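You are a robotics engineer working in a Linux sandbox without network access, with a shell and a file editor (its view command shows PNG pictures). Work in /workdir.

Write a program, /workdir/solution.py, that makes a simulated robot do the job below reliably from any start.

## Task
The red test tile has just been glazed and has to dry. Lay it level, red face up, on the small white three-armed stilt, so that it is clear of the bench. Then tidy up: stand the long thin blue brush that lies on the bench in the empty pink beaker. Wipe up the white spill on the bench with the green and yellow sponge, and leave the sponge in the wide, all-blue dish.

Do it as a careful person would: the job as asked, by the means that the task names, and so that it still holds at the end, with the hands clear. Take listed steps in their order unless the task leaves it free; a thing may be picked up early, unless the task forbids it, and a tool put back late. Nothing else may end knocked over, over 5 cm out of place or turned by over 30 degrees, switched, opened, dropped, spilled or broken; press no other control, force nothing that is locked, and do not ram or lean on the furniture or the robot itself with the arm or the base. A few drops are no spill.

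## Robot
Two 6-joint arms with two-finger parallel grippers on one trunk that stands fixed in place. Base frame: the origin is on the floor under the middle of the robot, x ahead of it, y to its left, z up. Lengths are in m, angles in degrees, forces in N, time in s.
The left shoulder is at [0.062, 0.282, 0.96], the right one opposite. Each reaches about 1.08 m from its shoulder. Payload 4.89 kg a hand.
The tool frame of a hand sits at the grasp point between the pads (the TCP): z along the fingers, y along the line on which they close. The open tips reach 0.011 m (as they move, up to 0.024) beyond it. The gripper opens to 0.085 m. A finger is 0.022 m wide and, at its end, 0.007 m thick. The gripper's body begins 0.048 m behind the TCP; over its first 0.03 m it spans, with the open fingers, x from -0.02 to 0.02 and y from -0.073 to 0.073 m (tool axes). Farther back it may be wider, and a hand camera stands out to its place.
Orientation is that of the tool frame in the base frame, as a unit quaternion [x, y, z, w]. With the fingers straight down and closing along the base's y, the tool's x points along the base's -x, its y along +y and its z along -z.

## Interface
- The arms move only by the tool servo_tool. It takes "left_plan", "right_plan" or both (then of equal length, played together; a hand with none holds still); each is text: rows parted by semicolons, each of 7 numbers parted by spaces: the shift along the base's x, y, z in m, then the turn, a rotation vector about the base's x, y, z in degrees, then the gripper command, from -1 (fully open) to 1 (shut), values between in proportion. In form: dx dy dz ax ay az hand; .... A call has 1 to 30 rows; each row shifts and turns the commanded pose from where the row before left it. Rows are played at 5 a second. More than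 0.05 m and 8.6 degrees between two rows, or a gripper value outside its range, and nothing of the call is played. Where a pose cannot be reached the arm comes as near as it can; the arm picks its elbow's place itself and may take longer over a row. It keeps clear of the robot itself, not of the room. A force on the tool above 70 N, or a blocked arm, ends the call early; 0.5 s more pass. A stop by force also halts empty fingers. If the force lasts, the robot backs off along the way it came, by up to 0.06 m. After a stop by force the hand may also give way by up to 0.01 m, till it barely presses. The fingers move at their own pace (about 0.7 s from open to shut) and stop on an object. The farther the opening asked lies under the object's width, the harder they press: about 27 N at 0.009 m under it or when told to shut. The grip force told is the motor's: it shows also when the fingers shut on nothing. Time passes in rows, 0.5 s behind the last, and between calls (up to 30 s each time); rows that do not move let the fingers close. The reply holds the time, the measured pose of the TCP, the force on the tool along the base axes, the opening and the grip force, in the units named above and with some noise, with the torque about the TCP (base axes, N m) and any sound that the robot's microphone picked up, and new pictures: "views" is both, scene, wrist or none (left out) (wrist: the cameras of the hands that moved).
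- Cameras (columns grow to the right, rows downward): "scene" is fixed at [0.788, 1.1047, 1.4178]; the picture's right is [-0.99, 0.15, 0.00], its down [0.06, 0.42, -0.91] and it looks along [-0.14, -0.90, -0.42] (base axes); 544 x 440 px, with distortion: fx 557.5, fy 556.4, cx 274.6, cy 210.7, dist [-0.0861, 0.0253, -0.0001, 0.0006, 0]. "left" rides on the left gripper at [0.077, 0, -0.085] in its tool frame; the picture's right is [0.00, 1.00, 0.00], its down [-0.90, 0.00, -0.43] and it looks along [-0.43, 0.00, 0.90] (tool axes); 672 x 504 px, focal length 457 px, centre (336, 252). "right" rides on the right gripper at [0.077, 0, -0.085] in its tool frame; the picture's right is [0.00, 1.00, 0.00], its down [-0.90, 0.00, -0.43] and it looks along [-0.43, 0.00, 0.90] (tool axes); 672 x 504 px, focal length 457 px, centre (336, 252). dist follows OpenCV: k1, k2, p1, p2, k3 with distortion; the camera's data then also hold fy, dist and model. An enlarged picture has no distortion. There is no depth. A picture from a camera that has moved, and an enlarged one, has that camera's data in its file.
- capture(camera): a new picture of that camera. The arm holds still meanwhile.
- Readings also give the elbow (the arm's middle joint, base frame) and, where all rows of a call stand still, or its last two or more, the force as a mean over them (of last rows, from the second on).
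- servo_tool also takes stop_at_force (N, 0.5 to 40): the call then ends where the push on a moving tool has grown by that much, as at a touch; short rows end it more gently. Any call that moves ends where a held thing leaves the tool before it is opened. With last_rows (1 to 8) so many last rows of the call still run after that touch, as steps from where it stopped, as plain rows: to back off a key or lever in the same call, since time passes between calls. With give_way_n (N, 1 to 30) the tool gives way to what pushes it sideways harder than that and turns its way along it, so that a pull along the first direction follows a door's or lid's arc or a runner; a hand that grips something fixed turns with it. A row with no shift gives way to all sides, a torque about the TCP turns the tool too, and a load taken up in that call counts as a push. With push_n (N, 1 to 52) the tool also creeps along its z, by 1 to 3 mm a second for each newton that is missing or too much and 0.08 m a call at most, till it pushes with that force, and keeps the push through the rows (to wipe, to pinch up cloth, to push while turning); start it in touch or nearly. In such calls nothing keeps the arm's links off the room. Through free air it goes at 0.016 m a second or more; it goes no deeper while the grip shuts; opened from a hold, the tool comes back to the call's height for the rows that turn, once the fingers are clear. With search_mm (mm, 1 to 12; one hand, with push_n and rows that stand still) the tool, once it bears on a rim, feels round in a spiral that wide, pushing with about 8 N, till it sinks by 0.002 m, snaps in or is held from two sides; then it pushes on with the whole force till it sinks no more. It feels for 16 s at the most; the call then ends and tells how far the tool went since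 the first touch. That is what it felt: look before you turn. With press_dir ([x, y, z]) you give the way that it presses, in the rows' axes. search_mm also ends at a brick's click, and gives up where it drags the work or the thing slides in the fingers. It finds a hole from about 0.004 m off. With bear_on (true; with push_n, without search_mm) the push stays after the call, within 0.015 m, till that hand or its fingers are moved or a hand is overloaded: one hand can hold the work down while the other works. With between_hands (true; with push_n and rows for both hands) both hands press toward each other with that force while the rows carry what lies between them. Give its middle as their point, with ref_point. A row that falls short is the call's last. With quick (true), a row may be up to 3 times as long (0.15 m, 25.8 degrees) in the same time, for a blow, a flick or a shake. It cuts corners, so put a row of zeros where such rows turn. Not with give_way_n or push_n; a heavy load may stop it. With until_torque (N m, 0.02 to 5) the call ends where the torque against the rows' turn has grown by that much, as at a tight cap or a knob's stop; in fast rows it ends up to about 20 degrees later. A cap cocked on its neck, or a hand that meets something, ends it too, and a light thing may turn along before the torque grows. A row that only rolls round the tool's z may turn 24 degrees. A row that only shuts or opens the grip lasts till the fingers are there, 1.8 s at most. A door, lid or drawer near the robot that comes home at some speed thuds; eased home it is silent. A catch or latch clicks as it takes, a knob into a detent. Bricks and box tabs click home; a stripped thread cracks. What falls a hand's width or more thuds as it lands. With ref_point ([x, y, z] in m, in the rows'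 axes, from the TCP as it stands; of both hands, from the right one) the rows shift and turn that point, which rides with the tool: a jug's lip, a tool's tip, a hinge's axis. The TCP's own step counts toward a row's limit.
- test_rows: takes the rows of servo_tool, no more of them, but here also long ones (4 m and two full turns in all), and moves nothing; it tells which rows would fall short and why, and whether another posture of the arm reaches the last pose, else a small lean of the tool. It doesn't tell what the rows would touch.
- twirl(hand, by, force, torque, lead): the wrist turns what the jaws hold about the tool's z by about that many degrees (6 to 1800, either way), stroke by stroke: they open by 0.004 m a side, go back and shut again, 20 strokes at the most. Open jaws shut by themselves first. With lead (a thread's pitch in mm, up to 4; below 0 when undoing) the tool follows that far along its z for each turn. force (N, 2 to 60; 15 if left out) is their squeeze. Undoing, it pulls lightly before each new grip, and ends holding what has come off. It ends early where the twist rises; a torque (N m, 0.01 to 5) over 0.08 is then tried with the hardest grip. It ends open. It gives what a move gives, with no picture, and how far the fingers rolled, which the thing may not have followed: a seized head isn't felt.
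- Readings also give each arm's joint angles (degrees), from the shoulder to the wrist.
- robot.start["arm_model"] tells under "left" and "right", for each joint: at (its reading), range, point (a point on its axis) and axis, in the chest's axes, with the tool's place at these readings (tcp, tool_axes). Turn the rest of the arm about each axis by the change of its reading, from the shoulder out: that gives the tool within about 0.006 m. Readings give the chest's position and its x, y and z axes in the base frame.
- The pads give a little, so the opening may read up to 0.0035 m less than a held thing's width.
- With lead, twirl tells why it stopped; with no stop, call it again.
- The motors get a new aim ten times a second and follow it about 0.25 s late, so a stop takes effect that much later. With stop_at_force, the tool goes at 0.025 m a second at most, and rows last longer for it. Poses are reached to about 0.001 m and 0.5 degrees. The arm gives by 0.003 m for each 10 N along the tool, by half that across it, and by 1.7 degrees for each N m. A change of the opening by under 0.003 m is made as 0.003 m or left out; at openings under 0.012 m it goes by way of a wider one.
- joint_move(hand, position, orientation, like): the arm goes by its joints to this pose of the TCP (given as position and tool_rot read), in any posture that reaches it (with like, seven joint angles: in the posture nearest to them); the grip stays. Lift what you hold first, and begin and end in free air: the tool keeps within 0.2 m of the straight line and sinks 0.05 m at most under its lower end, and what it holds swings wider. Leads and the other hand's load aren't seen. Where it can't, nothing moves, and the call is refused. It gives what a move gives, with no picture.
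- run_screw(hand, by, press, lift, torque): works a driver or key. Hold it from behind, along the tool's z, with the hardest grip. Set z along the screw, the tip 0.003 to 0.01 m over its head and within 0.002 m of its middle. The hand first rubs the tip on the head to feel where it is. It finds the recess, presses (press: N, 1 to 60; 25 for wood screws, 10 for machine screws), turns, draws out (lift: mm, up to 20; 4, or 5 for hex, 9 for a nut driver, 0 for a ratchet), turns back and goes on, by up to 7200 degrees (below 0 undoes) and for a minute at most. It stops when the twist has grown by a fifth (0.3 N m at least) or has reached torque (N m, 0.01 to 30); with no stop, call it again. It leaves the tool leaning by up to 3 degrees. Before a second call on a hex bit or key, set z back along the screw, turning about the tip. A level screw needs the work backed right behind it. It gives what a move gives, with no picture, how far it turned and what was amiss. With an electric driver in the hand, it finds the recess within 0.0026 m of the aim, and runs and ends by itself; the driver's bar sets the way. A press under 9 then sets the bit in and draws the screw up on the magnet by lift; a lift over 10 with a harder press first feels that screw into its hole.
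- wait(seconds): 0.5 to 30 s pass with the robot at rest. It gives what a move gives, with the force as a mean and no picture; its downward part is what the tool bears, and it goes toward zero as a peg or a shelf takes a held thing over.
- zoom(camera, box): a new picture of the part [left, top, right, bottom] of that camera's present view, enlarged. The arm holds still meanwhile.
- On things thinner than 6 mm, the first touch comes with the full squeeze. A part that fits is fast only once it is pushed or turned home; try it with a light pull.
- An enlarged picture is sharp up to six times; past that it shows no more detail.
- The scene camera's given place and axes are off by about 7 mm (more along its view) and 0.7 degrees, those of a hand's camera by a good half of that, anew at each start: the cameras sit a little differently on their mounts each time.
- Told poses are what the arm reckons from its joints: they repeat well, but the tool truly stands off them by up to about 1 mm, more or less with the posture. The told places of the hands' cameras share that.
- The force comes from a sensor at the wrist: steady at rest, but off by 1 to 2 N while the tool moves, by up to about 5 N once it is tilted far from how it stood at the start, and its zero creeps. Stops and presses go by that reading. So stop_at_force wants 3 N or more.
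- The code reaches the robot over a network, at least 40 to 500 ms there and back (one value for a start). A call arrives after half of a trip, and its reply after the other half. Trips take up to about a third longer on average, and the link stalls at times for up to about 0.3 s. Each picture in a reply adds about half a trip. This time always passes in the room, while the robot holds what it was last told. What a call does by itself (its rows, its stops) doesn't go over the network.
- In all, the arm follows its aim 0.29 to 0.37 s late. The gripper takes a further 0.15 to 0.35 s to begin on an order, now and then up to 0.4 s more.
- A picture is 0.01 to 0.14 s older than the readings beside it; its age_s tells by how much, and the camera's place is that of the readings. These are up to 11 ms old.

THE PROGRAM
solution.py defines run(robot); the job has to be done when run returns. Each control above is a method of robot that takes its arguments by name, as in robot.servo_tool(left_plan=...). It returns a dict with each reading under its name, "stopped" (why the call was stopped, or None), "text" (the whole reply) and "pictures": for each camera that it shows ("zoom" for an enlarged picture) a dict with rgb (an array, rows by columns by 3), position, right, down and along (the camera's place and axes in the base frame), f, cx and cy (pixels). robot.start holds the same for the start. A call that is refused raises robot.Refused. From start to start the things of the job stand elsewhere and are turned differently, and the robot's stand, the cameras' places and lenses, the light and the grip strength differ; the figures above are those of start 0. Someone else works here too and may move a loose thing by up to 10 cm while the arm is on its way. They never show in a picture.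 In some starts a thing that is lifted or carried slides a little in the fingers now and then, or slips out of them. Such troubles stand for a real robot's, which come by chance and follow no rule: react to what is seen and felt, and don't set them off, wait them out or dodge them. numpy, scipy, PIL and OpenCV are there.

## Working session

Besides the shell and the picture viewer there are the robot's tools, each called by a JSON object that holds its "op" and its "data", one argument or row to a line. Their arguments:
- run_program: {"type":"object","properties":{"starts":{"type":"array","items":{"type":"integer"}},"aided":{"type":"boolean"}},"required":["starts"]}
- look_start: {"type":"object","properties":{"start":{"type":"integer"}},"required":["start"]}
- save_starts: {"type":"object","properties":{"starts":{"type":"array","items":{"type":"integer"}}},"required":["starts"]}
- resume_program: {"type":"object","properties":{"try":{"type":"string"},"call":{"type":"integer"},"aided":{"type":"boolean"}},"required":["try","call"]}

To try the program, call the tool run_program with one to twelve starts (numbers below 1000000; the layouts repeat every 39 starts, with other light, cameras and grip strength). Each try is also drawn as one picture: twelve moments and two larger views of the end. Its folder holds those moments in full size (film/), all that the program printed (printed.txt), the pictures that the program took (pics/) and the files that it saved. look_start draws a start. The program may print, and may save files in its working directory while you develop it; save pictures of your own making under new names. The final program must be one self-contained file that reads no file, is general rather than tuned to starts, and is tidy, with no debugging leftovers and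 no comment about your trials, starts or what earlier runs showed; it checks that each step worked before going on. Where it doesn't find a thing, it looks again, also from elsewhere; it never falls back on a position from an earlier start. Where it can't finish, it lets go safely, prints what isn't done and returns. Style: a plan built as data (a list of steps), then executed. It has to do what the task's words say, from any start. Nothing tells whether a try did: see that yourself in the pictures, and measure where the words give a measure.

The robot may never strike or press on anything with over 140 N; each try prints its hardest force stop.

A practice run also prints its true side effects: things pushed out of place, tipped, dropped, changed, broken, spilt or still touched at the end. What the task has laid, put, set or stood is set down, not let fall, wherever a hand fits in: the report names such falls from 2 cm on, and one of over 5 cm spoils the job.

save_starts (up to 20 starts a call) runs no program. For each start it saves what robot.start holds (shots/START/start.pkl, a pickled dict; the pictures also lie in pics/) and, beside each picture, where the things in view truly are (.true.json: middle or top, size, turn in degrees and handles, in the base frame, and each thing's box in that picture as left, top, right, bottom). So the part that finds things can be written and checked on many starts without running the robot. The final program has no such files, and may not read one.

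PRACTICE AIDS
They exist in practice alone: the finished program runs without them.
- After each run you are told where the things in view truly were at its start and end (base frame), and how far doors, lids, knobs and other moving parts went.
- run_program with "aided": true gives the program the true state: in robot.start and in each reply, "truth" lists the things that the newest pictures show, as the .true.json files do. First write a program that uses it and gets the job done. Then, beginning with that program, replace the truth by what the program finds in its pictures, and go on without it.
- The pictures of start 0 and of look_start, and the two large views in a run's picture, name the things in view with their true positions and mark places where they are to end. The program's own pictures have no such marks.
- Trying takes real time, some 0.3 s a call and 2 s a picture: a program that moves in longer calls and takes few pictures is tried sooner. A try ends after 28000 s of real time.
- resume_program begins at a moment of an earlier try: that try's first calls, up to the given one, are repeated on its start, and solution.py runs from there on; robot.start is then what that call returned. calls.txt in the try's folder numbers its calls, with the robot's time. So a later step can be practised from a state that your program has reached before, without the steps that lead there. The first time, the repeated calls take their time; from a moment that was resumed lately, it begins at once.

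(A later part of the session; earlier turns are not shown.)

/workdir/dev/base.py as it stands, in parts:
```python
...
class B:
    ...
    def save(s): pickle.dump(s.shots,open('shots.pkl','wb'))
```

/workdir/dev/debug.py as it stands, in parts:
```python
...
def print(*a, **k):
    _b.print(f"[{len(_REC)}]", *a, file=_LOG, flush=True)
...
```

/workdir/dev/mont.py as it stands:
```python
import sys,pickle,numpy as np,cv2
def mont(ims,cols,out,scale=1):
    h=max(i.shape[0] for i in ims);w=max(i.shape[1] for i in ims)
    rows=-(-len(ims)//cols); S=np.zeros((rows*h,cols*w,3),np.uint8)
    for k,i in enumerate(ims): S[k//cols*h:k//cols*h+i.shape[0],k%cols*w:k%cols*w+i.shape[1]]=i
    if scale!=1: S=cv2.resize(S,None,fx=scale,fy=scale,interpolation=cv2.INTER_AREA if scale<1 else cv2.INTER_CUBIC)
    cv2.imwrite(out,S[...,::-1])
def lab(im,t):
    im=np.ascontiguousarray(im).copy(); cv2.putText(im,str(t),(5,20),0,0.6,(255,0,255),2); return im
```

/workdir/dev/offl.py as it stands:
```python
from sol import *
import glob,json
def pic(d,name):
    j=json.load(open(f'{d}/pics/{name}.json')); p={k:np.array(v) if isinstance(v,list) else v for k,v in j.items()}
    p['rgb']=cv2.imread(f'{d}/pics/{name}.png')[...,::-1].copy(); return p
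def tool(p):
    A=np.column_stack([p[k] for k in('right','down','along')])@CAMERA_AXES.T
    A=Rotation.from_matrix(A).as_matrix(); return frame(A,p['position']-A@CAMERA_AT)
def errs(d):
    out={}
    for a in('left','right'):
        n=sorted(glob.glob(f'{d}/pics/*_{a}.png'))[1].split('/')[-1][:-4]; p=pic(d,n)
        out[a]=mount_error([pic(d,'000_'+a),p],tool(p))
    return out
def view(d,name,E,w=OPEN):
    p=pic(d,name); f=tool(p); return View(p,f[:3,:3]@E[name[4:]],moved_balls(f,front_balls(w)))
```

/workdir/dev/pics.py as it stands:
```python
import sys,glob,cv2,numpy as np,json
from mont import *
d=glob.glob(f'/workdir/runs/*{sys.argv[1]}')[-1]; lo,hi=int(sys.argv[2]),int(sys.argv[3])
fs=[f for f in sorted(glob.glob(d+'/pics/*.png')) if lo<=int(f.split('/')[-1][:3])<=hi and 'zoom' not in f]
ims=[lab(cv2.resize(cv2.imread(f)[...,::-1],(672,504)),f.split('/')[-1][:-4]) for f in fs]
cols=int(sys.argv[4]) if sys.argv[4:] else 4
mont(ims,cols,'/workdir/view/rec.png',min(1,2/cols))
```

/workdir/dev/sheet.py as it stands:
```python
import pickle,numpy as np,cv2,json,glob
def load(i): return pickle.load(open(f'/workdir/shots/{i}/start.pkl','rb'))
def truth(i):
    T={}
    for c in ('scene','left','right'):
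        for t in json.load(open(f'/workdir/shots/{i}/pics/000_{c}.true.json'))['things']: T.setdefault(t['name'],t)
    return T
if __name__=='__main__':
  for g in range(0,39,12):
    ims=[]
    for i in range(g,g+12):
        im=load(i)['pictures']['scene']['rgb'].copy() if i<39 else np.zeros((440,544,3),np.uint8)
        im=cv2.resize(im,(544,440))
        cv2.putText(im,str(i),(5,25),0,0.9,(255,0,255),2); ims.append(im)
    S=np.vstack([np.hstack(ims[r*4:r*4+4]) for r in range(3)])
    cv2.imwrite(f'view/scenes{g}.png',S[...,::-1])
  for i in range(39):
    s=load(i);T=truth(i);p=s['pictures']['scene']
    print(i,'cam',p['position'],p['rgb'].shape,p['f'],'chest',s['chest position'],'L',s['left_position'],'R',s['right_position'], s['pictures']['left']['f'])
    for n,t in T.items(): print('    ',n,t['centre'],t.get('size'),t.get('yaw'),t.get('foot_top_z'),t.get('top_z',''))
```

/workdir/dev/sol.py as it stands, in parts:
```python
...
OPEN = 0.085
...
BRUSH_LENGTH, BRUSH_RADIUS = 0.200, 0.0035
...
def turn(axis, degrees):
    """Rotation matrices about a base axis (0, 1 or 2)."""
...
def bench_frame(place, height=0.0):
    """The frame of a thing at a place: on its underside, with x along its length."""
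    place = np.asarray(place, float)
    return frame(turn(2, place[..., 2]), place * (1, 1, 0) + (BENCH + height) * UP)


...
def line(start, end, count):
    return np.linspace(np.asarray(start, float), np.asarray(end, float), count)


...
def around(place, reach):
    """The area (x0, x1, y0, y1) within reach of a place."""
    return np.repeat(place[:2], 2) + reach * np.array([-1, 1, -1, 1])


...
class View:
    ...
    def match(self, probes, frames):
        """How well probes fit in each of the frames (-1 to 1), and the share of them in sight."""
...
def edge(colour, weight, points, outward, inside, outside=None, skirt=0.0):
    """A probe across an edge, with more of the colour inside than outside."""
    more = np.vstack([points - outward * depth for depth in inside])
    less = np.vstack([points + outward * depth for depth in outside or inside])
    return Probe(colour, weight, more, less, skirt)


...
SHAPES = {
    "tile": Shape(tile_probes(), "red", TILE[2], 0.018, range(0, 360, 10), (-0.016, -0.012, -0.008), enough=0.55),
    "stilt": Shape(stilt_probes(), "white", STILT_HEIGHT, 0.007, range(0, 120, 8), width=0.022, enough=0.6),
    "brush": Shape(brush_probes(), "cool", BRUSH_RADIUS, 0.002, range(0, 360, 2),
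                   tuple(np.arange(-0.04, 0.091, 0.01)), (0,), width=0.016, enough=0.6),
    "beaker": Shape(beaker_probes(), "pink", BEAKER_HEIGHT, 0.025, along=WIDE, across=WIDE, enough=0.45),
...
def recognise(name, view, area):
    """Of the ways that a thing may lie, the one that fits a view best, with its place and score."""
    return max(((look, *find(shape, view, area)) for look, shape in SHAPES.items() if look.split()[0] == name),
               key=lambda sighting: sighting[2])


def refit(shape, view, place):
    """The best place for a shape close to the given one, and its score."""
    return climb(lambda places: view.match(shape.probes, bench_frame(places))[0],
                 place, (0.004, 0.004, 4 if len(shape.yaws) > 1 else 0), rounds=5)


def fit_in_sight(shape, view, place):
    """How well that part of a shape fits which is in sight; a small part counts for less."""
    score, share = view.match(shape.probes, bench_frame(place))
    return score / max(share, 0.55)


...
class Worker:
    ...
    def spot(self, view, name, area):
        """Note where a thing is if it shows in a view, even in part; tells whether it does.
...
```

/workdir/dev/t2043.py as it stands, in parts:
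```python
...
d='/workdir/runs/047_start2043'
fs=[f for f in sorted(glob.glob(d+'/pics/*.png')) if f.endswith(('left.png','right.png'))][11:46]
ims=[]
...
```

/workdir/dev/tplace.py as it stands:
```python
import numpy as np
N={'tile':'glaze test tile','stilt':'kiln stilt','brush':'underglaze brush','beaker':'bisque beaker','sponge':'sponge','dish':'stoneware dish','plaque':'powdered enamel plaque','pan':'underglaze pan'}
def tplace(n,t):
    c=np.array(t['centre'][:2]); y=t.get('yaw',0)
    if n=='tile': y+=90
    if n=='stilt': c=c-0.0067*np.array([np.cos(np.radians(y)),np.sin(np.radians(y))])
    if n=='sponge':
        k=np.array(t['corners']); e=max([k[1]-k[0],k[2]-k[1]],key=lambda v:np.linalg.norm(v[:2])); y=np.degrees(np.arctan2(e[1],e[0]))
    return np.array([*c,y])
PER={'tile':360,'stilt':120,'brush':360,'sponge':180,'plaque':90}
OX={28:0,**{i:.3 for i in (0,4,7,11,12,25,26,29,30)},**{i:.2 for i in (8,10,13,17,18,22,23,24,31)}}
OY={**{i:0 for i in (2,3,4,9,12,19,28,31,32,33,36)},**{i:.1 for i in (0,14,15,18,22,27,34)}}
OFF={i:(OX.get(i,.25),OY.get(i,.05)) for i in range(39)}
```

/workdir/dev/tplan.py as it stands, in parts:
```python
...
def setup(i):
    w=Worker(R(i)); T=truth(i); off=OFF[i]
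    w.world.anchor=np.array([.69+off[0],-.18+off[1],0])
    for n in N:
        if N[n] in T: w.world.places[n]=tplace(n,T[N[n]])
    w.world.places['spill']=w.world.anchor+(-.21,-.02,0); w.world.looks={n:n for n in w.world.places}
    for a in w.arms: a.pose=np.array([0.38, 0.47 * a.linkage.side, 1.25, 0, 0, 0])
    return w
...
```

```bash
cd /workdir/dev && sed -n 140,420p parts/20_vision.py; python pics.py 052_start5037 29 109 4
```

```text
def brush_probes():
    """The blue handle runs from the -x end to the dark ferrule; the bristles are at +x."""
    def across(colour, weight, start, end, count):
        axis = np.tile(line((start, 0, BRUSH_RADIUS), (end, 0, BRUSH_RADIUS), count), (2, 1))
        outward = np.repeat([(0, 1, 0), (0, -1, 0)], count, 0)
        return edge(colour, weight, axis, outward, (0, -0.001), (0.007, 0.005))

    ferrule = across("light", 1, 0.058, 0.076, 4)
    ends = np.array([(-0.1, 0, BRUSH_RADIUS), (0.053, 0, BRUSH_RADIUS)])
    return [across("cool", 3, -0.096, 0.049, 12), across("blue", 2, -0.07, 0.049, 8),
            edge("blue", 1, ends, np.array([(-1, 0, 0), (1, 0, 0)]), (0.001, 0.002, 0.004, 0.007, 0.012)),
            Probe("light", 1, ferrule.less, ferrule.more)]


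def beaker_probes():
    rim = circle(BEAKER_RADIUS - 0.003, BEAKER_HEIGHT)
    return [edge("light", 3, *rim, (0.001, 0), (-0.004, -0.007)),
            edge("light", 1, *rim, (0,), (0.005,)),
            edge("pink", 2, *rim, (0.008, 0.025), (0.012, 0.025))]


def beaker_side_probes():
    """The beaker seen aslant from afar, with x pointing away from the camera."""
    rim = circle(BEAKER_RADIUS - 0.002, BEAKER_HEIGHT)[0]
    walls = mirrored(((0, 0.041, 0.03), (0, BEAKER_RADIUS, 0.095), (0, 1, 0)))
    foot, outward = circle(0.034, 0, 48)
    return [Probe("light", 2, np.vstack([rim, rim]), np.vstack([rim - 0.004 * UP, rim - 0.008 * UP])),
            edge("pink", 2, *walls, (0.002, 0.004, 0.008)),
            edge("pink", 1, foot[outward[:, 0] < -0.7], -UP, (0.003, 0.006, 0.012))]


def face_probes(colour, size, skirt=0.0):
    corners = rectangle(-size[0] / 2, size[0] / 2, size[1] / 2)
    return [edge(colour, 1, *outline(corners, size[2], 5), (0.001, 0.003, 0.007), skirt=skirt)]


def standing_probes(length, top):
    """The sponge on one of its narrow sides, with its green face toward +y."""
    x, y = length / 2, SPONGE[2] / 2
    seam = y - SCOURER
    yellow = outline([(-x, seam), (-x, -y), (x, -y), (x, seam)], top, 5, closed=False)
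    green = outline([(x, seam), (x, y), (-x, y), (-x, seam)], top, 5, closed=False)
    between = line((0.005 - x, seam, top), (x - 0.005, seam, top), 9)
    return [edge("yellow", 1, *yellow, (0.001, 0.003, 0.007), skirt=top),
            edge("green", 1, *green, (0.001, 0.003), skirt=top),
            edge("green", 1, between, np.array([0, -1, 0]), (0.001, 0.003)),
            edge("yellow", 1, between, np.array([0, 1, 0]), (0.001, 0.003))]


def mirrored(*edges):
    """Points along edges (start, end, outward) and their mirror images in y, with directions."""
    sides = [np.array([1, side, 1]) for side in (-1, 1)]
    return (np.vstack([line(start, end, 6) * side for side in sides for start, end, _ in edges]),
            np.repeat([outward * side for side in sides for _, _, outward in edges], 6, 0))


def extruder_probes():
    """The feet and the top plate of the blue stand, about the middle of its front edge."""
    feet = mirrored(((0.005, 0.081, 0.003), (0.08, 0.081, 0.003), (0, 1, 0)),
                    ((0, 0.056, 0.002), (0, 0.078, 0.002), (-1, 0, 0)),
                    ((0.003, 0.053, 0), (0.04, 0.053, 0), (0, -1, 0)))
    plate = mirrored(((0, 0.02, 0.107), (0, 0.045, 0.107), (0, 0, -1)),
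                     ((0.03, 0.061, 0.118), (0.15, 0.061, 0.118), (0, 1, 0)))
    return [edge("cool", 2, *feet, (0.001, 0.003, 0.005), (0.001, 0.003, 0.008)),
            edge("blue", 1, *plate, (0.001, 0.003, 0.006))]


@dataclass
class Shape:
    """How a thing looks: a patch of colour to seed the search, and probes to confirm it."""
    probes: list
    colour: str
    height: float
    patch: float
    yaws: tuple = (0,)
    along: tuple = (-0.004, 0, 0.004)
    across: tuple = (-0.004, 0, 0.004)
    width: float = 0.25
    enough: float = 0.5


WIDE = tuple(np.arange(-0.03, 0.031, 0.003))
SHAPES = {
    "tile": Shape(tile_probes(), "red", TILE[2], 0.018, range(0, 360, 10), (-0.016, -0.012, -0.008), enough=0.55),
    "stilt": Shape(stilt_probes(), "white", STILT_HEIGHT, 0.007, range(0, 120, 8), width=0.022, enough=0.6),
    "brush": Shape(brush_probes(), "cool", BRUSH_RADIUS, 0.002, range(0, 360, 2),
                   tuple(np.arange(-0.04, 0.091, 0.01)), (0,), width=0.016, enough=0.6),
    "beaker": Shape(beaker_probes(), "pink", BEAKER_HEIGHT, 0.025, along=WIDE, across=WIDE, enough=0.45),
    "sponge": Shape(face_probes("green", SPONGE, skirt=SCOURER), "green", SPONGE[2], 0.022,
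                    range(0, 180, 10), WIDE[6:15:2], WIDE[6:15:2]),
    "sponge upturned": Shape(face_probes("yellow", SPONGE, skirt=SPONGE[2] - SCOURER), "yellow", SPONGE[2], 0.022,
                             range(0, 180, 10), WIDE[6:15:2], WIDE[6:15:2]),
    **{look: Shape(standing_probes(length, top), "yellow", top, 0.014, range(0, 360, 10), WIDE[::3], WIDE[::2])
       for look, (length, top) in STANDING.items()},
    "dish": Shape([edge("blue", 1, *circle(DISH_RADIUS - 0.002, DISH_HEIGHT), (0.001, 0.003, 0.008))],
                  "blue", DISH_HEIGHT, 0.045, along=WIDE, across=WIDE, enough=0.4),
    "pan": Shape([edge("blue", 1, *circle(0.024, 0.02), (0.001, 0.003, 0.006))], "blue", 0.02, 0.016),
    "plaque": Shape(face_probes("cool", (0.058, 0.058, 0.004)), "cool", 0.004, 0.022, range(0, 90, 10), enough=0.45),
    "spill": Shape([Probe("white", 1, circle(0.036, 0)[0], circle(0.068, 0)[0]),
                    Probe("white", 1, circle(0.028, 0)[0], circle(0.06, 0)[0])], "white", 0, 0.03, enough=0.4),
    "extruder": Shape(extruder_probes(), "blue", 0, 0.02, along=tuple(np.arange(-0.25, 0.02, 0.005)),
                      across=tuple(np.arange(-0.12, 0.121, 0.005)), enough=0.35),
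}


def find(shape, view, area, seeds=10):
    """The place in area (x0, x1, y0, y1) where a shape fits a view best, and its score."""
    cell = float(np.clip(shape.patch / 3, 0.0015, 0.005))
    points, amount = view.plan_view(shape.colour, area, shape.height, cell)
    amount = np.nan_to_num(amount)
    patch = shape.patch / cell
    amount = cv2.morphologyEx(amount, cv2.MORPH_TOPHAT, np.ones((int(shape.width / cell),) * 2, np.uint8))
    blobs = cv2.GaussianBlur(amount, (0, 0), patch) - cv2.GaussianBlur(amount, (0, 0), 2.5 * patch)
    peaks = (blobs == ndimage.maximum_filter(blobs, int(0.03 / cell))) & (blobs > 0.04)
    offsets = grid(shape.along, shape.across, shape.yaws)
    offsets[:, :2] = (turn(2, offsets[:, 2])[:, :2, :2] @ offsets[:, :2, None])[..., 0]

    best = None, 0.0
    for seed in points[peaks][np.argsort(-blobs[peaks])[:seeds]]:
        places = offsets + (seed[0], seed[1], 0)
        for start in places[np.argsort(-view.match(shape.probes, bench_frame(places))[0])[:3]]:
            fit = refit(shape, view, start)
            if fit[1] > best[1] and area[0] < fit[0][0] < area[1] and area[2] < fit[0][1] < area[3]:
                best = fit
    return best


def recognise(name, view, area):
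    """Of the ways that a thing may lie, the one that fits a view best, with its place and score."""
    return max(((look, *find(shape, view, area)) for look, shape in SHAPES.items() if look.split()[0] == name),
               key=lambda sighting: sighting[2])


def refit(shape, view, place):
    """The best place for a shape close to the given one, and its score."""
    return climb(lambda places: view.match(shape.probes, bench_frame(places))[0],
                 place, (0.004, 0.004, 4 if len(shape.yaws) > 1 else 0), rounds=5)


def fit_in_sight(shape, view, place):
    """How well that part of a shape fits which is in sight; a small part counts for less."""
    score, share = view.match(shape.probes, bench_frame(place))
    return score / max(share, 0.55)


def fit_in_space(shape, views, guess, pivot, steps):
    """The best frame for a shape near a guess, and its score.

    steps tells along and about which of the pivot frame's axes the shape is free to move.
    """
    def frames(moves):
        axes = Rotation.from_rotvec(moves[..., 3:], degrees=True).as_matrix()
        return pivot @ frame(axes, moves[..., :3]) @ np.linalg.inv(pivot) @ guess

    move, score = climb(lambda moves: np.mean([view.match(shape.probes, frames(moves))[0] for view in views], 0),
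                        np.zeros(6), steps, rounds=5)
    return frames(move), score


class Lookout:
    """Follows the beaker with the fixed camera, which tells a shift far better than a place."""
    SHAPE = Shape(beaker_side_probes(), "pink", BEAKER_HEIGHT, 0.025, enough=0.45)

    def __init__(self, robot):
        self.robot, self.camera = robot, View(robot.start["pictures"]["scene"])
        self.sighting = self.place = None

    def sight(self, near):
        """Where the beaker seems to stand, close to a place; None if it is hidden."""
        span = np.arange(-0.2, 0.201, 0.005)
        bearing = np.degrees(np.arctan2(*(near - self.camera.eye)[1::-1]))
        places = grid(span + near[0], span + near[1], (bearing,))
        pixels = self.camera.project(grid(*around(near, 0.15).reshape(2, 2), (BENCH, BENCH + BEAKER_HEIGHT)))
        box = np.clip([pixels.min(0), pixels.max(0)], 0, self.camera.rgb.shape[1::-1]).astype(int)
        if np.diff(box, axis=0).min() < 30:
            return None
        view = View(self.robot.zoom(camera="scene", box=box.ravel().tolist())["pictures"]["zoom"])
        scores = view.match(self.SHAPE.probes, bench_frame(places))[0]
        place, score = refit(self.SHAPE, view, places[np.argmax(scores)])
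        return place * (1, 1, 0) if score > self.SHAPE.enough else None

    def follow(self, place):
        """The beaker's place now, given where it is thought to be."""
        sighting = self.sight(place if self.sighting is None else self.sighting)
        if sighting is not None:
            if self.sighting is not None and apart(sighting, self.sighting) > 0.025:
                shown = self.place + sighting - self.sighting
                place = shown if apart(shown, place) > 0.025 else place
            self.sighting, self.place = sighting, place
        return place


def mount_error(pictures, tool):
    """How far a hand camera sits from its told place, from where its open fingers show."""
    bright = np.max([picture["rgb"].max(-1) for picture in pictures], 0).astype(np.float32)
    bright = np.log(cv2.GaussianBlur(bright, (0, 0), 1.0) + 20)
    picture = pictures[-1]
    axes = tool[:3, :3].T @ np.column_stack([picture[key] for key in ("right", "down", "along")])
    eye = (picture["position"] - tool[:3, 3]) @ tool[:3, :3]
    half, tip = OPEN / 2, tip_reach(OPEN)
    fingers = mirrored(((0.011, half + 0.002, tip), (0.011, half + 0.006, tip), (0, 0, 1)),
                       ((0.007, half, tip), (-0.007, half, tip), (0, -1, 0)),
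                       ((-0.011, half, tip - 0.004), (-0.011, half, tip - 0.02), (0, -1, 0)))
    outline_probe = edge("light", 1, *fingers, (0.0002, 0.0005, 0.001))

    def score(errors):
        def level(points):
            local = (points - eye - errors[:, None]) @ axes
            pixels = (picture["cx"] - 0.5, picture["cy"] - 0.5) + picture["f"] * local[..., :2] / local[..., 2:]
            return cv2.remap(bright, pixels.astype(np.float32), None, cv2.INTER_LINEAR)
        return np.clip(level(outline_probe.less) - level(outline_probe.more), -0.6, 0.6).mean(-1)

    errors = grid(*[np.arange(-0.011, 0.0111, 0.001)] * 3)
    error, fit = climb(score, errors[np.argmax(score(errors))], [0.0005] * 3, rounds=3)
    return error if fit > 0.3 else np.zeros(3)
```

View /workdir/view/rec.png

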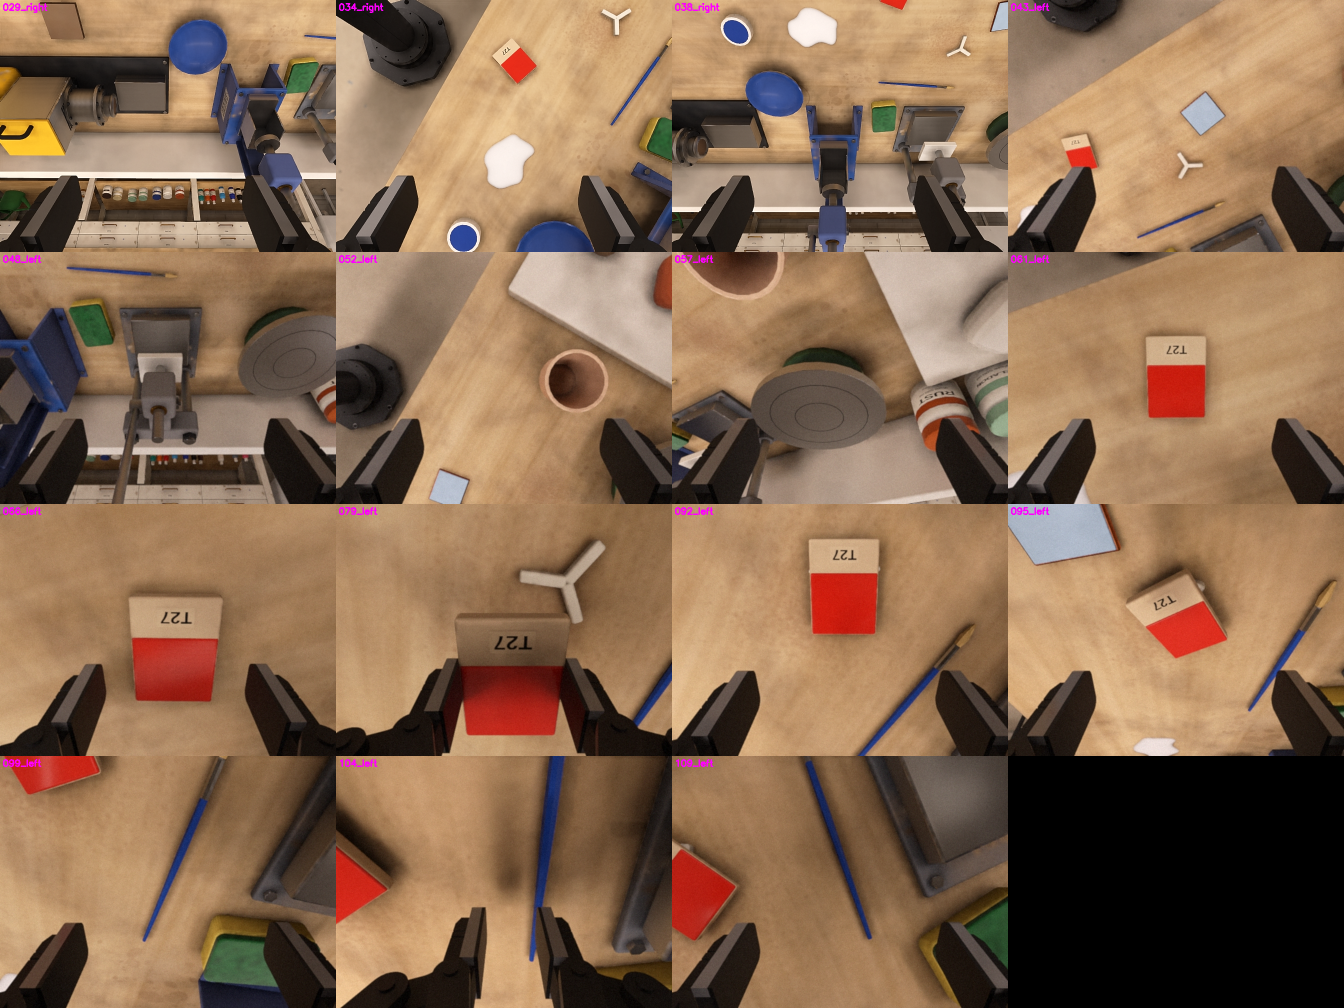

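```bash
cd /workdir/dev && cat > t5037.py <<'EOF'
from offl import *
from tplan import setup
d='/workdir/runs/052_start5037'; E=errs(d); print(E)
w=setup(6); W=w.world; print(W.anchor,{k:v.round(3).tolist() for k,v in W.places.items()})
W.places['tile']=W.places['stilt']; w.finished={'tile','stilt'}
S=SHAPES['brush']
def parts(v,p): return [tuple(np.round(v.match([q],bench_frame(p)),2)) for q in S.probes]
for n in ('034_right','038_right','043_left','048_left'):
    r=recognise('brush',view(d,n,E),W.area); print(n,r[1].round(4),round(r[2],2))
for n,o in (('079_left',.05),('092_left',OPEN),('095_left',OPEN),('099_left',OPEN),('104_left',.026),('109_left',OPEN),('113_left',.026)):
    v=view(d,n,E,o); before=W.places['brush']
    near,_=refit(S,v,before); 
    r=recognise('brush',v,around(before,.22)); ok=w.spot(v,'brush',around(before,.22))
    print(n,ok,W.places['brush'].round(4),'near',near.round(4),round(float(fit_in_sight(S,v,near)),2),'rec',r[1] is not None and r[1].round(4),round(r[2],2),r[1] is not None and round(float(fit_in_sight(S,v,r[1])),2))
    print('    near',np.array(parts(v,near)).tolist()); r[1] is not None and print('    rec ',np.array(parts(v,r[1])).tolist())
EOF
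python t5037.py; cat parts/30_world.py | sed -n 1,135p
```

```text
{'left': array([-0.00775 , -0.00375 ,  0.010375]), 'right': array([0.00525 , 0.003125, 0.0035  ])}
[ 0.94 -0.13  0.  ] {'tile': [0.646, -0.005, -18.0], 'stilt': [0.769, 0.156, -58.0], 'brush': [0.869, 0.083, 85.0], 'beaker': [0.77, 0.503, -98.0], 'sponge': [0.969, 0.009, -173.589], 'dish': [0.887, -0.28, -164.0], 'plaque': [0.697, 0.23, -80.0], 'spill': [0.73, -0.15, 0.0]}
034_right [ 0.865   0.0857 85.25  ] 1.0
038_right [8.625e-01 8.150e-02 8.500e+01] 0.91
043_left [8.683e-01 8.370e-02 8.550e+01] 0.9
048_left [8.692e-01 8.290e-02 8.575e+01] 0.95
079_left False [8.69e-01 8.30e-02 8.50e+01] near [ 0.867   0.0895 89.5   ] 0.29 rec [8.717e-01 3.800e-02 9.825e+01] 0.25 0.46
    near [[0.18, 0.21], [0.29, 0.31], [0.0, 0.0], [0.0, 0.0]]
    rec  [[0.11, 0.17], [0.18, 0.25], [0.39, 0.5], [0.67, 0.69]]
092_left True [8.68e-01 8.04e-02 8.45e+01] near [8.682e-01 8.080e-02 8.475e+01] 0.98 rec [8.68e-01 8.04e-02 8.45e+01] 0.75 0.99
    near [[0.7, 0.71], [0.87, 0.88], [0.5, 0.5], [0.86, 0.94]]
    rec  [[0.71, 0.71], [0.87, 0.88], [0.5, 0.5], [0.89, 0.94]]
095_left True [8.677e-01 7.940e-02 8.650e+01] near [8.677e-01 7.940e-02 8.650e+01] 0.89 rec [8.68e-01 8.12e-02 8.65e+01] 0.87 0.88
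    near [[0.88, 0.96], [0.97, 0.97], [0.82, 1.0], [0.66, 1.0]]
    rec  [[0.93, 0.98], [0.96, 0.97], [0.73, 1.0], [0.65, 1.0]]
099_left True [8.674e-01 8.000e-02 8.600e+01] near [8.675e-01 8.010e-02 8.600e+01] 0.98 rec [8.674e-01 8.000e-02 8.600e+01] 0.99 0.99
    near [[1.0, 1.0], [1.0, 1.0], [0.94, 1.0], [0.96, 1.0]]
    rec  [[1.0, 1.0], [1.0, 1.0], [0.95, 1.0], [0.96, 1.0]]
104_left False [8.674e-01 8.000e-02 8.600e+01] near [ 0.8594  0.0875 82.    ] 0.15 rec [8.8490e-01 1.0510e-01 2.6625e+02] 0.58 0.93
    near [[-0.0, 0.52], [0.0, 0.62], [0.0, 0.5], [0.64, 1.0]]
    rec  [[0.65, 0.65], [0.77, 0.78], [0.5, 0.5], [0.09, 0.38]]
109_left True [8.8530e-01 1.0530e-01 2.6625e+02] near [8.669e-01 7.900e-02 8.650e+01] 0.03 rec [8.8530e-01 1.0530e-01 2.6625e+02] 0.86 0.88
    near [[0.0, 0.83], [0.0, 1.0], [0.0, 0.5], [0.16, 1.0]]
    rec  [[1.0, 1.0], [0.99, 1.0], [0.78, 0.8], [0.25, 1.0]]
113_left True [8.8500e-01 1.0500e-01 2.6675e+02] near [8.8500e-01 1.0500e-01 2.6675e+02] 0.86 rec [8.850e-01 1.030e-01 2.665e+02] 0.65 0.83
    near [[0.67, 0.67], [0.87, 0.88], [0.5, 0.5], [0.26, 1.0]]
    rec  [[0.75, 0.75], [0.87, 0.88], [0.3, 0.5], [0.23, 0.94]]
# ---------------------------------------------------------------- the workshop

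def block(x0, x1, y0, y1, top, bottom=0.0):
    """A solid is (x, y, yaw, half length, half width, corner radius, bottom, top)."""
    return ((x0 + x1) / 2, (y0 + y1) / 2, 0, (x1 - x0) / 2, (y1 - y0) / 2, 0, bottom, top)


def post(x, y, radius, top, bottom=0.0):
    return (x, y, 0, 0, 0, radius, bottom, top)


def lever(foot, tip, y, radius):
    """A rod that leans from foot (x, height) to tip, as a stack of posts."""
    ends = line(foot, tip, 7)
    return [post((a[0] + b[0]) / 2, y, radius, b[1], a[1]) for a, b in zip(ends, ends[1:])]


# The fittings of the bench, measured from the middle of the extruder's front edge.
FITTINGS = np.array([
    # extruder
    block(0, 0.203, -0.082, 0.082, 0.006), block(0, 0.203, -0.061, 0.061, 0.12),
    block(0.01, 0.195, -0.035, 0.035, 0.215), block(0.045, 0.195, -0.03, 0.03, 0.335),
    post(0.07, 0, 0.012, 0.385), *lever((0.105, 0.29), (0.01, 0.58), -0.043, 0.02),
    # tile press
    block(-0.005, 0.195, 0.195, 0.365, 0.017), block(0.013, 0.136, 0.218, 0.342, 0.033),
    post(0.162, 0.223, 0.015, 0.21), post(0.162, 0.337, 0.015, 0.21),
    block(0.038, 0.113, 0.23, 0.33, 0.105, 0.088), block(0.045, 0.145, 0.252, 0.308, 0.21, 0.145),
    block(0.142, 0.182, 0.205, 0.355, 0.21, 0.155), post(0.075, 0.28, 0.011, 0.26),
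    *lever((0.11, 0.162), (0.025, 0.475), 0.238, 0.018),
    # banding wheel, pug mill, wedging slab with its lumps and jars, clay scraps, back board
    post(0.08, 0.55, 0.08, 0.085), post(0.08, 0.55, 0.112, 0.085, 0.05),
    block(-0.02, 0.19, -0.8, -0.223, 0.045), block(-0.03, 0.27, -0.9, -0.37, 0.35),
    block(-0.335, 0.27, 0.72, 1.2, 0.022), block(-0.3, 0.27, 0.81, 1.2, 0.14),
    post(-0.31, -0.37, 0.035, 0.06), post(-0.24, -0.47, 0.045, 0.06), block(-0.16, -0.05, -0.54, -0.42, 0.06),
    block(0.27, 0.4, -1.2, 1.2, 0.17),
])
WORK_AREA = np.array([-0.42, 0.24, -0.44, 0.75])
BENCH_TOP = block(0.25, 2, -2, 2, 0, -BENCH)
BODIES = {
    "tile": block(-0.035, 0.035, -0.025, 0.025, 0.018),
    "stilt": post(0, 0, 0.031, STILT_HEIGHT),
    "brush": block(-0.1, 0.1, -0.004, 0.004, 0.008),
    "brush standing": post(0, 0, 0.09, 0.2, 0.1),
    "beaker": post(0, 0, BEAKER_RADIUS, BEAKER_HEIGHT),
    "sponge": block(-0.045, 0.045, -0.03, 0.03, SPONGE[2]),
    "sponge upturned": block(-0.045, 0.045, -0.03, 0.03, SPONGE[2]),
    **{look: block(-length / 2, length / 2, -0.016, 0.016, top) for look, (length, top) in STANDING.items()},
    "dish": post(0, 0, DISH_RADIUS, DISH_HEIGHT),
    "pan": post(0, 0, 0.031, 0.022),
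    "spill": post(0, 0, 0.055, 0.0005),
    "plaque": block(-0.033, 0.033, -0.033, 0.033, 0.015),
}
SEATS = {"tile": ("stilt", STILT_HEIGHT), "sponge": ("dish", DISH_FLOOR)}


def distance(points, solids):
    """From each point to the nearest of the solids; below zero inside one."""
    if len(points) > 1 and points.size * len(solids) > 1e6:
        return np.concatenate([distance(half, solids) for half in np.array_split(points, 2)])
    x, y, yaw, half_x, half_y, radius, bottom, top = np.array(solids, np.float32).T
    points = points.astype(np.float32)
    dx, dy, height = points[..., 0, None] - x, points[..., 1, None] - y, points[..., 2, None] - BENCH
    cos, sin = np.cos(np.radians(yaw)), np.sin(np.radians(yaw))
    u, v = np.abs(dx * cos + dy * sin) - half_x, np.abs(dy * cos - dx * sin) - half_y

    def beyond(a, b):
        return np.sqrt(np.maximum(a, 0) ** 2 + np.maximum(b, 0) ** 2) + np.minimum(np.maximum(a, b), 0)

    return beyond(beyond(u, v) - radius, np.maximum(bottom - height, height - top)).min(-1)


class World:
    """What is known of the bench: where the extruder stands, and where and how the loose things lie."""

    def __init__(self):
        self.anchor = None
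        self.places, self.looks = {}, {}
        self.random = np.random.default_rng(0)

    def note(self, name, look, place):
        self.places[name], self.looks[name] = place, look
        if {"brush", "beaker"} <= set(self.places) and self.looks["brush"] == "brush standing":
            self.places["brush"] = self.places["beaker"]

    def shape(self, name):
        return SHAPES[self.looks[name]]

    def body(self, name):
        return BODIES[self.looks[name]]

    @property
    def area(self):
        return WORK_AREA + np.repeat(self.anchor[:2], 2)

    def over_bench(self, poses, margin=0.06):
        return poses[..., 0] > self.area[0] + margin

    def seat(self, name):
        """What a thing lies on, and how high above the bench."""
        base, height = SEATS.get(name, (None, 0))
        if base in self.places and name in self.places and apart(self.places[name], self.places[base]) < 0.04:
            return base, height
        return "bench", 0.0

    def frame(self, name):
        return bench_frame(self.places[name], self.seat(name)[1])

    def is_caught(self, name):
        """Whether the thing is the sponge and has a corner squeezed under a machine."""
        rim = outline(rectangle(-SPONGE[0] / 2, SPONGE[0] / 2, SPONGE[1] / 2), 0.008, 30)[0]
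        return self.looks[name] == "sponge" and distance(located(self.frame(name), rim), self.fittings()).min() < -0.002

    def fittings(self):
        return [] if self.anchor is None else list(FITTINGS + np.pad(self.anchor[:2], (0, 6)))

    def things(self, without=()):
        return [(*place, *self.body(name)[3:]) for name, place in self.places.items() if name not in without]

    def solids(self, without=()):
        return self.fittings() + self.things(without) + ([] if "bench" in without else [BENCH_TOP])

    def clearance(self, linkage, poses, front, touching=()):
        """The free room round an arm at each pose; below zero where it can't be there.

        front holds the balls of the fingers and their load, which may meet what is in touching.
        """
        shape, poses = poses.shape[:-1], poses.reshape(-1, 6)
        slack, links = linkage.posture(poses)
        room = 0.006 + 0.002 * slack
        for parts, without in ((moved_balls(hand_frame(poses), front), touching), (links, ())):
            rows = room > -0.01
            gaps = distance(parts[rows, :, :3], self.solids(without)) - parts[rows, :, 3]
            room[rows] = np.minimum(room[rows], gaps.min(-1))
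        return room.reshape(shape)
```

```bash
cd /workdir/dev
cat > tferr.py <<'EOF'
from offl import *
from tplan import setup
import sys,pickle
S=SHAPES['brush']; F=S.probes[-1]
def across(colour,start,end,count):
    axis = np.tile(line((start, 0, BRUSH_RADIUS), (end, 0, BRUSH_RADIUS), count), (2, 1))
    outward = np.repeat([(0, 1, 0), (0, -1, 0)], count, 0)
    return edge(colour, 1, axis, outward, (0, -0.001), (0.007, 0.005))
C=across('cool',.058,.076,4)
out=[]
for d in sorted(sum([glob.glob(f'/workdir/runs/{b}_*') for b in sys.argv[1:]],[])):
    st=int(d.split('start')[1]); W=setup(st%39).world; p=W.places['brush']; E=errs(d)
    for f in sorted(glob.glob(d+'/pics/*.png'))[4:]:
        n=f.split('/')[-1][:-4]
        if 'zoom' in n or int(n[:3])>135: continue
        P=pic(d,n); T=tool(P)
        if np.abs(((bench_frame(p)[:3,3]-P['position'])@np.column_stack([P['right'],P['down']]))/max((bench_frame(p)[:3,3]-P['position'])@P['along'],1e-3)).max()>.9: continue
        v=view(d,n,E); a,s=refit(S,v,p); a,s=refit(S,v,a)
        h,sh=v.match(S.probes[:2],bench_frame(a))
        if sh<.5 or h/sh<.75: continue
        r=a+(*(-0.047*turn(2,a[2])[:2,0]),180); r,rs=refit(S,v,r)
        row=[st,int(n[:3]),np.linalg.norm(v.eye-bench_frame(a)[:3,3]),s,rs]
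        for q in (F,C):
            for pl in (a,r):
                x,y=v.match([q],bench_frame(pl)); row.append(x/y if y>.5 else np.nan)
        out.append(row)
out=np.array(out); np.save('/tmp/ferr.npy',out); print(len(out))
np.set_printoptions(precision=2,suppress=True,linewidth=160)
for k,name in ((5,'light true'),(6,'light rev'),(7,'cool true'),(8,'cool rev')):
    print(name,np.isfinite(out[:,k]).sum(),np.nanpercentile(out[:,k],[0,1,5,25,50,75,95,99,100]))
for a,b,name in ((5,7,'sum true'),(6,8,'sum rev')): print(name,np.nanpercentile((out[:,a]+out[:,b])/2,[0,1,5,25,50,75,95,99,100]))
print(out[np.argsort(np.nan_to_num(out[:,5],nan=9))[:10]]); print(out[np.argsort(-np.nan_to_num(out[:,6],nan=-9))[:10]])
EOF
time python tferr.py 046 047 048 050 052
```

```text
415
light true 340 [0.27 0.49 0.68 0.95 1.   1.   1.   1.   1.  ]
light rev 263 [-0.5  -0.14 -0.1  -0.02  0.03  0.08  0.27  0.39  0.96]
cool true 340 [-0.02 -0.    0.    0.02  0.07  0.17  0.32  0.52  0.88]
cool rev 263 [-0.02 -0.   -0.    0.    0.    0.    0.01  0.16  0.86]
sum true [0.13 0.3  0.41 0.5  0.52 0.56 0.65 0.75 0.86]
sum rev [-0.25 -0.07 -0.05 -0.01  0.02  0.04  0.16  0.22  0.91]
[[5063.     81.      0.21    0.43    0.39    0.27     nan   -0.       nan]
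 [1025.    104.      0.19    0.86    0.81    0.39     nan    0.17     nan]
 [1001.     17.      0.43    0.88    0.82    0.41    0.08    0.24    0.  ]
 [2028.    114.      0.14    0.71    0.57    0.47     nan    0.33     nan]
 [1004.    103.      0.18    0.85    0.79    0.51     nan    0.14     nan]
 [5031.    107.      0.15    0.72    0.57    0.52     nan    0.34     nan]
 [2035.    103.      0.13    0.61    0.54    0.53     nan    0.02     nan]
 [5031.     99.      0.21    0.93    0.86    0.54     nan    0.31     nan]
 [1016.     52.      0.45    0.86    0.81    0.57    0.05    0.09    0.  ]
 [5031.    102.      0.2     0.89    0.81    0.57     nan    0.26     nan]]
[[5066.    132.      0.49    0.58    0.78     nan    0.96     nan    0.86]
 [1031.     56.      0.56    0.54    0.64     nan    0.43     nan    0.01]
 [5056.     14.      0.69    0.55    0.61     nan    0.41     nan    0.32]
 [4044.     17.      0.59    0.42    0.48     nan    0.37     nan    0.  ]
 [2040.     58.      0.55    0.95    0.86    1.      0.36    0.11    0.01]
 [5050.     13.      0.75    0.88    0.75    1.      0.34    0.05    0.02]
 [5046.     13.      0.73    0.41    0.5      nan    0.33     nan    0.  ]
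 [5043.     57.      0.55    0.91    0.86    1.      0.32    0.29    0.01]
 [2029.     13.      0.69    0.48    0.53     nan    0.31     nan    0.13]
 [3066.     32.      0.49    0.63    0.71     nan    0.3      nan    0.08]]
real	1m12.620s
user	1m9.420s
sys	0m2.083s
```

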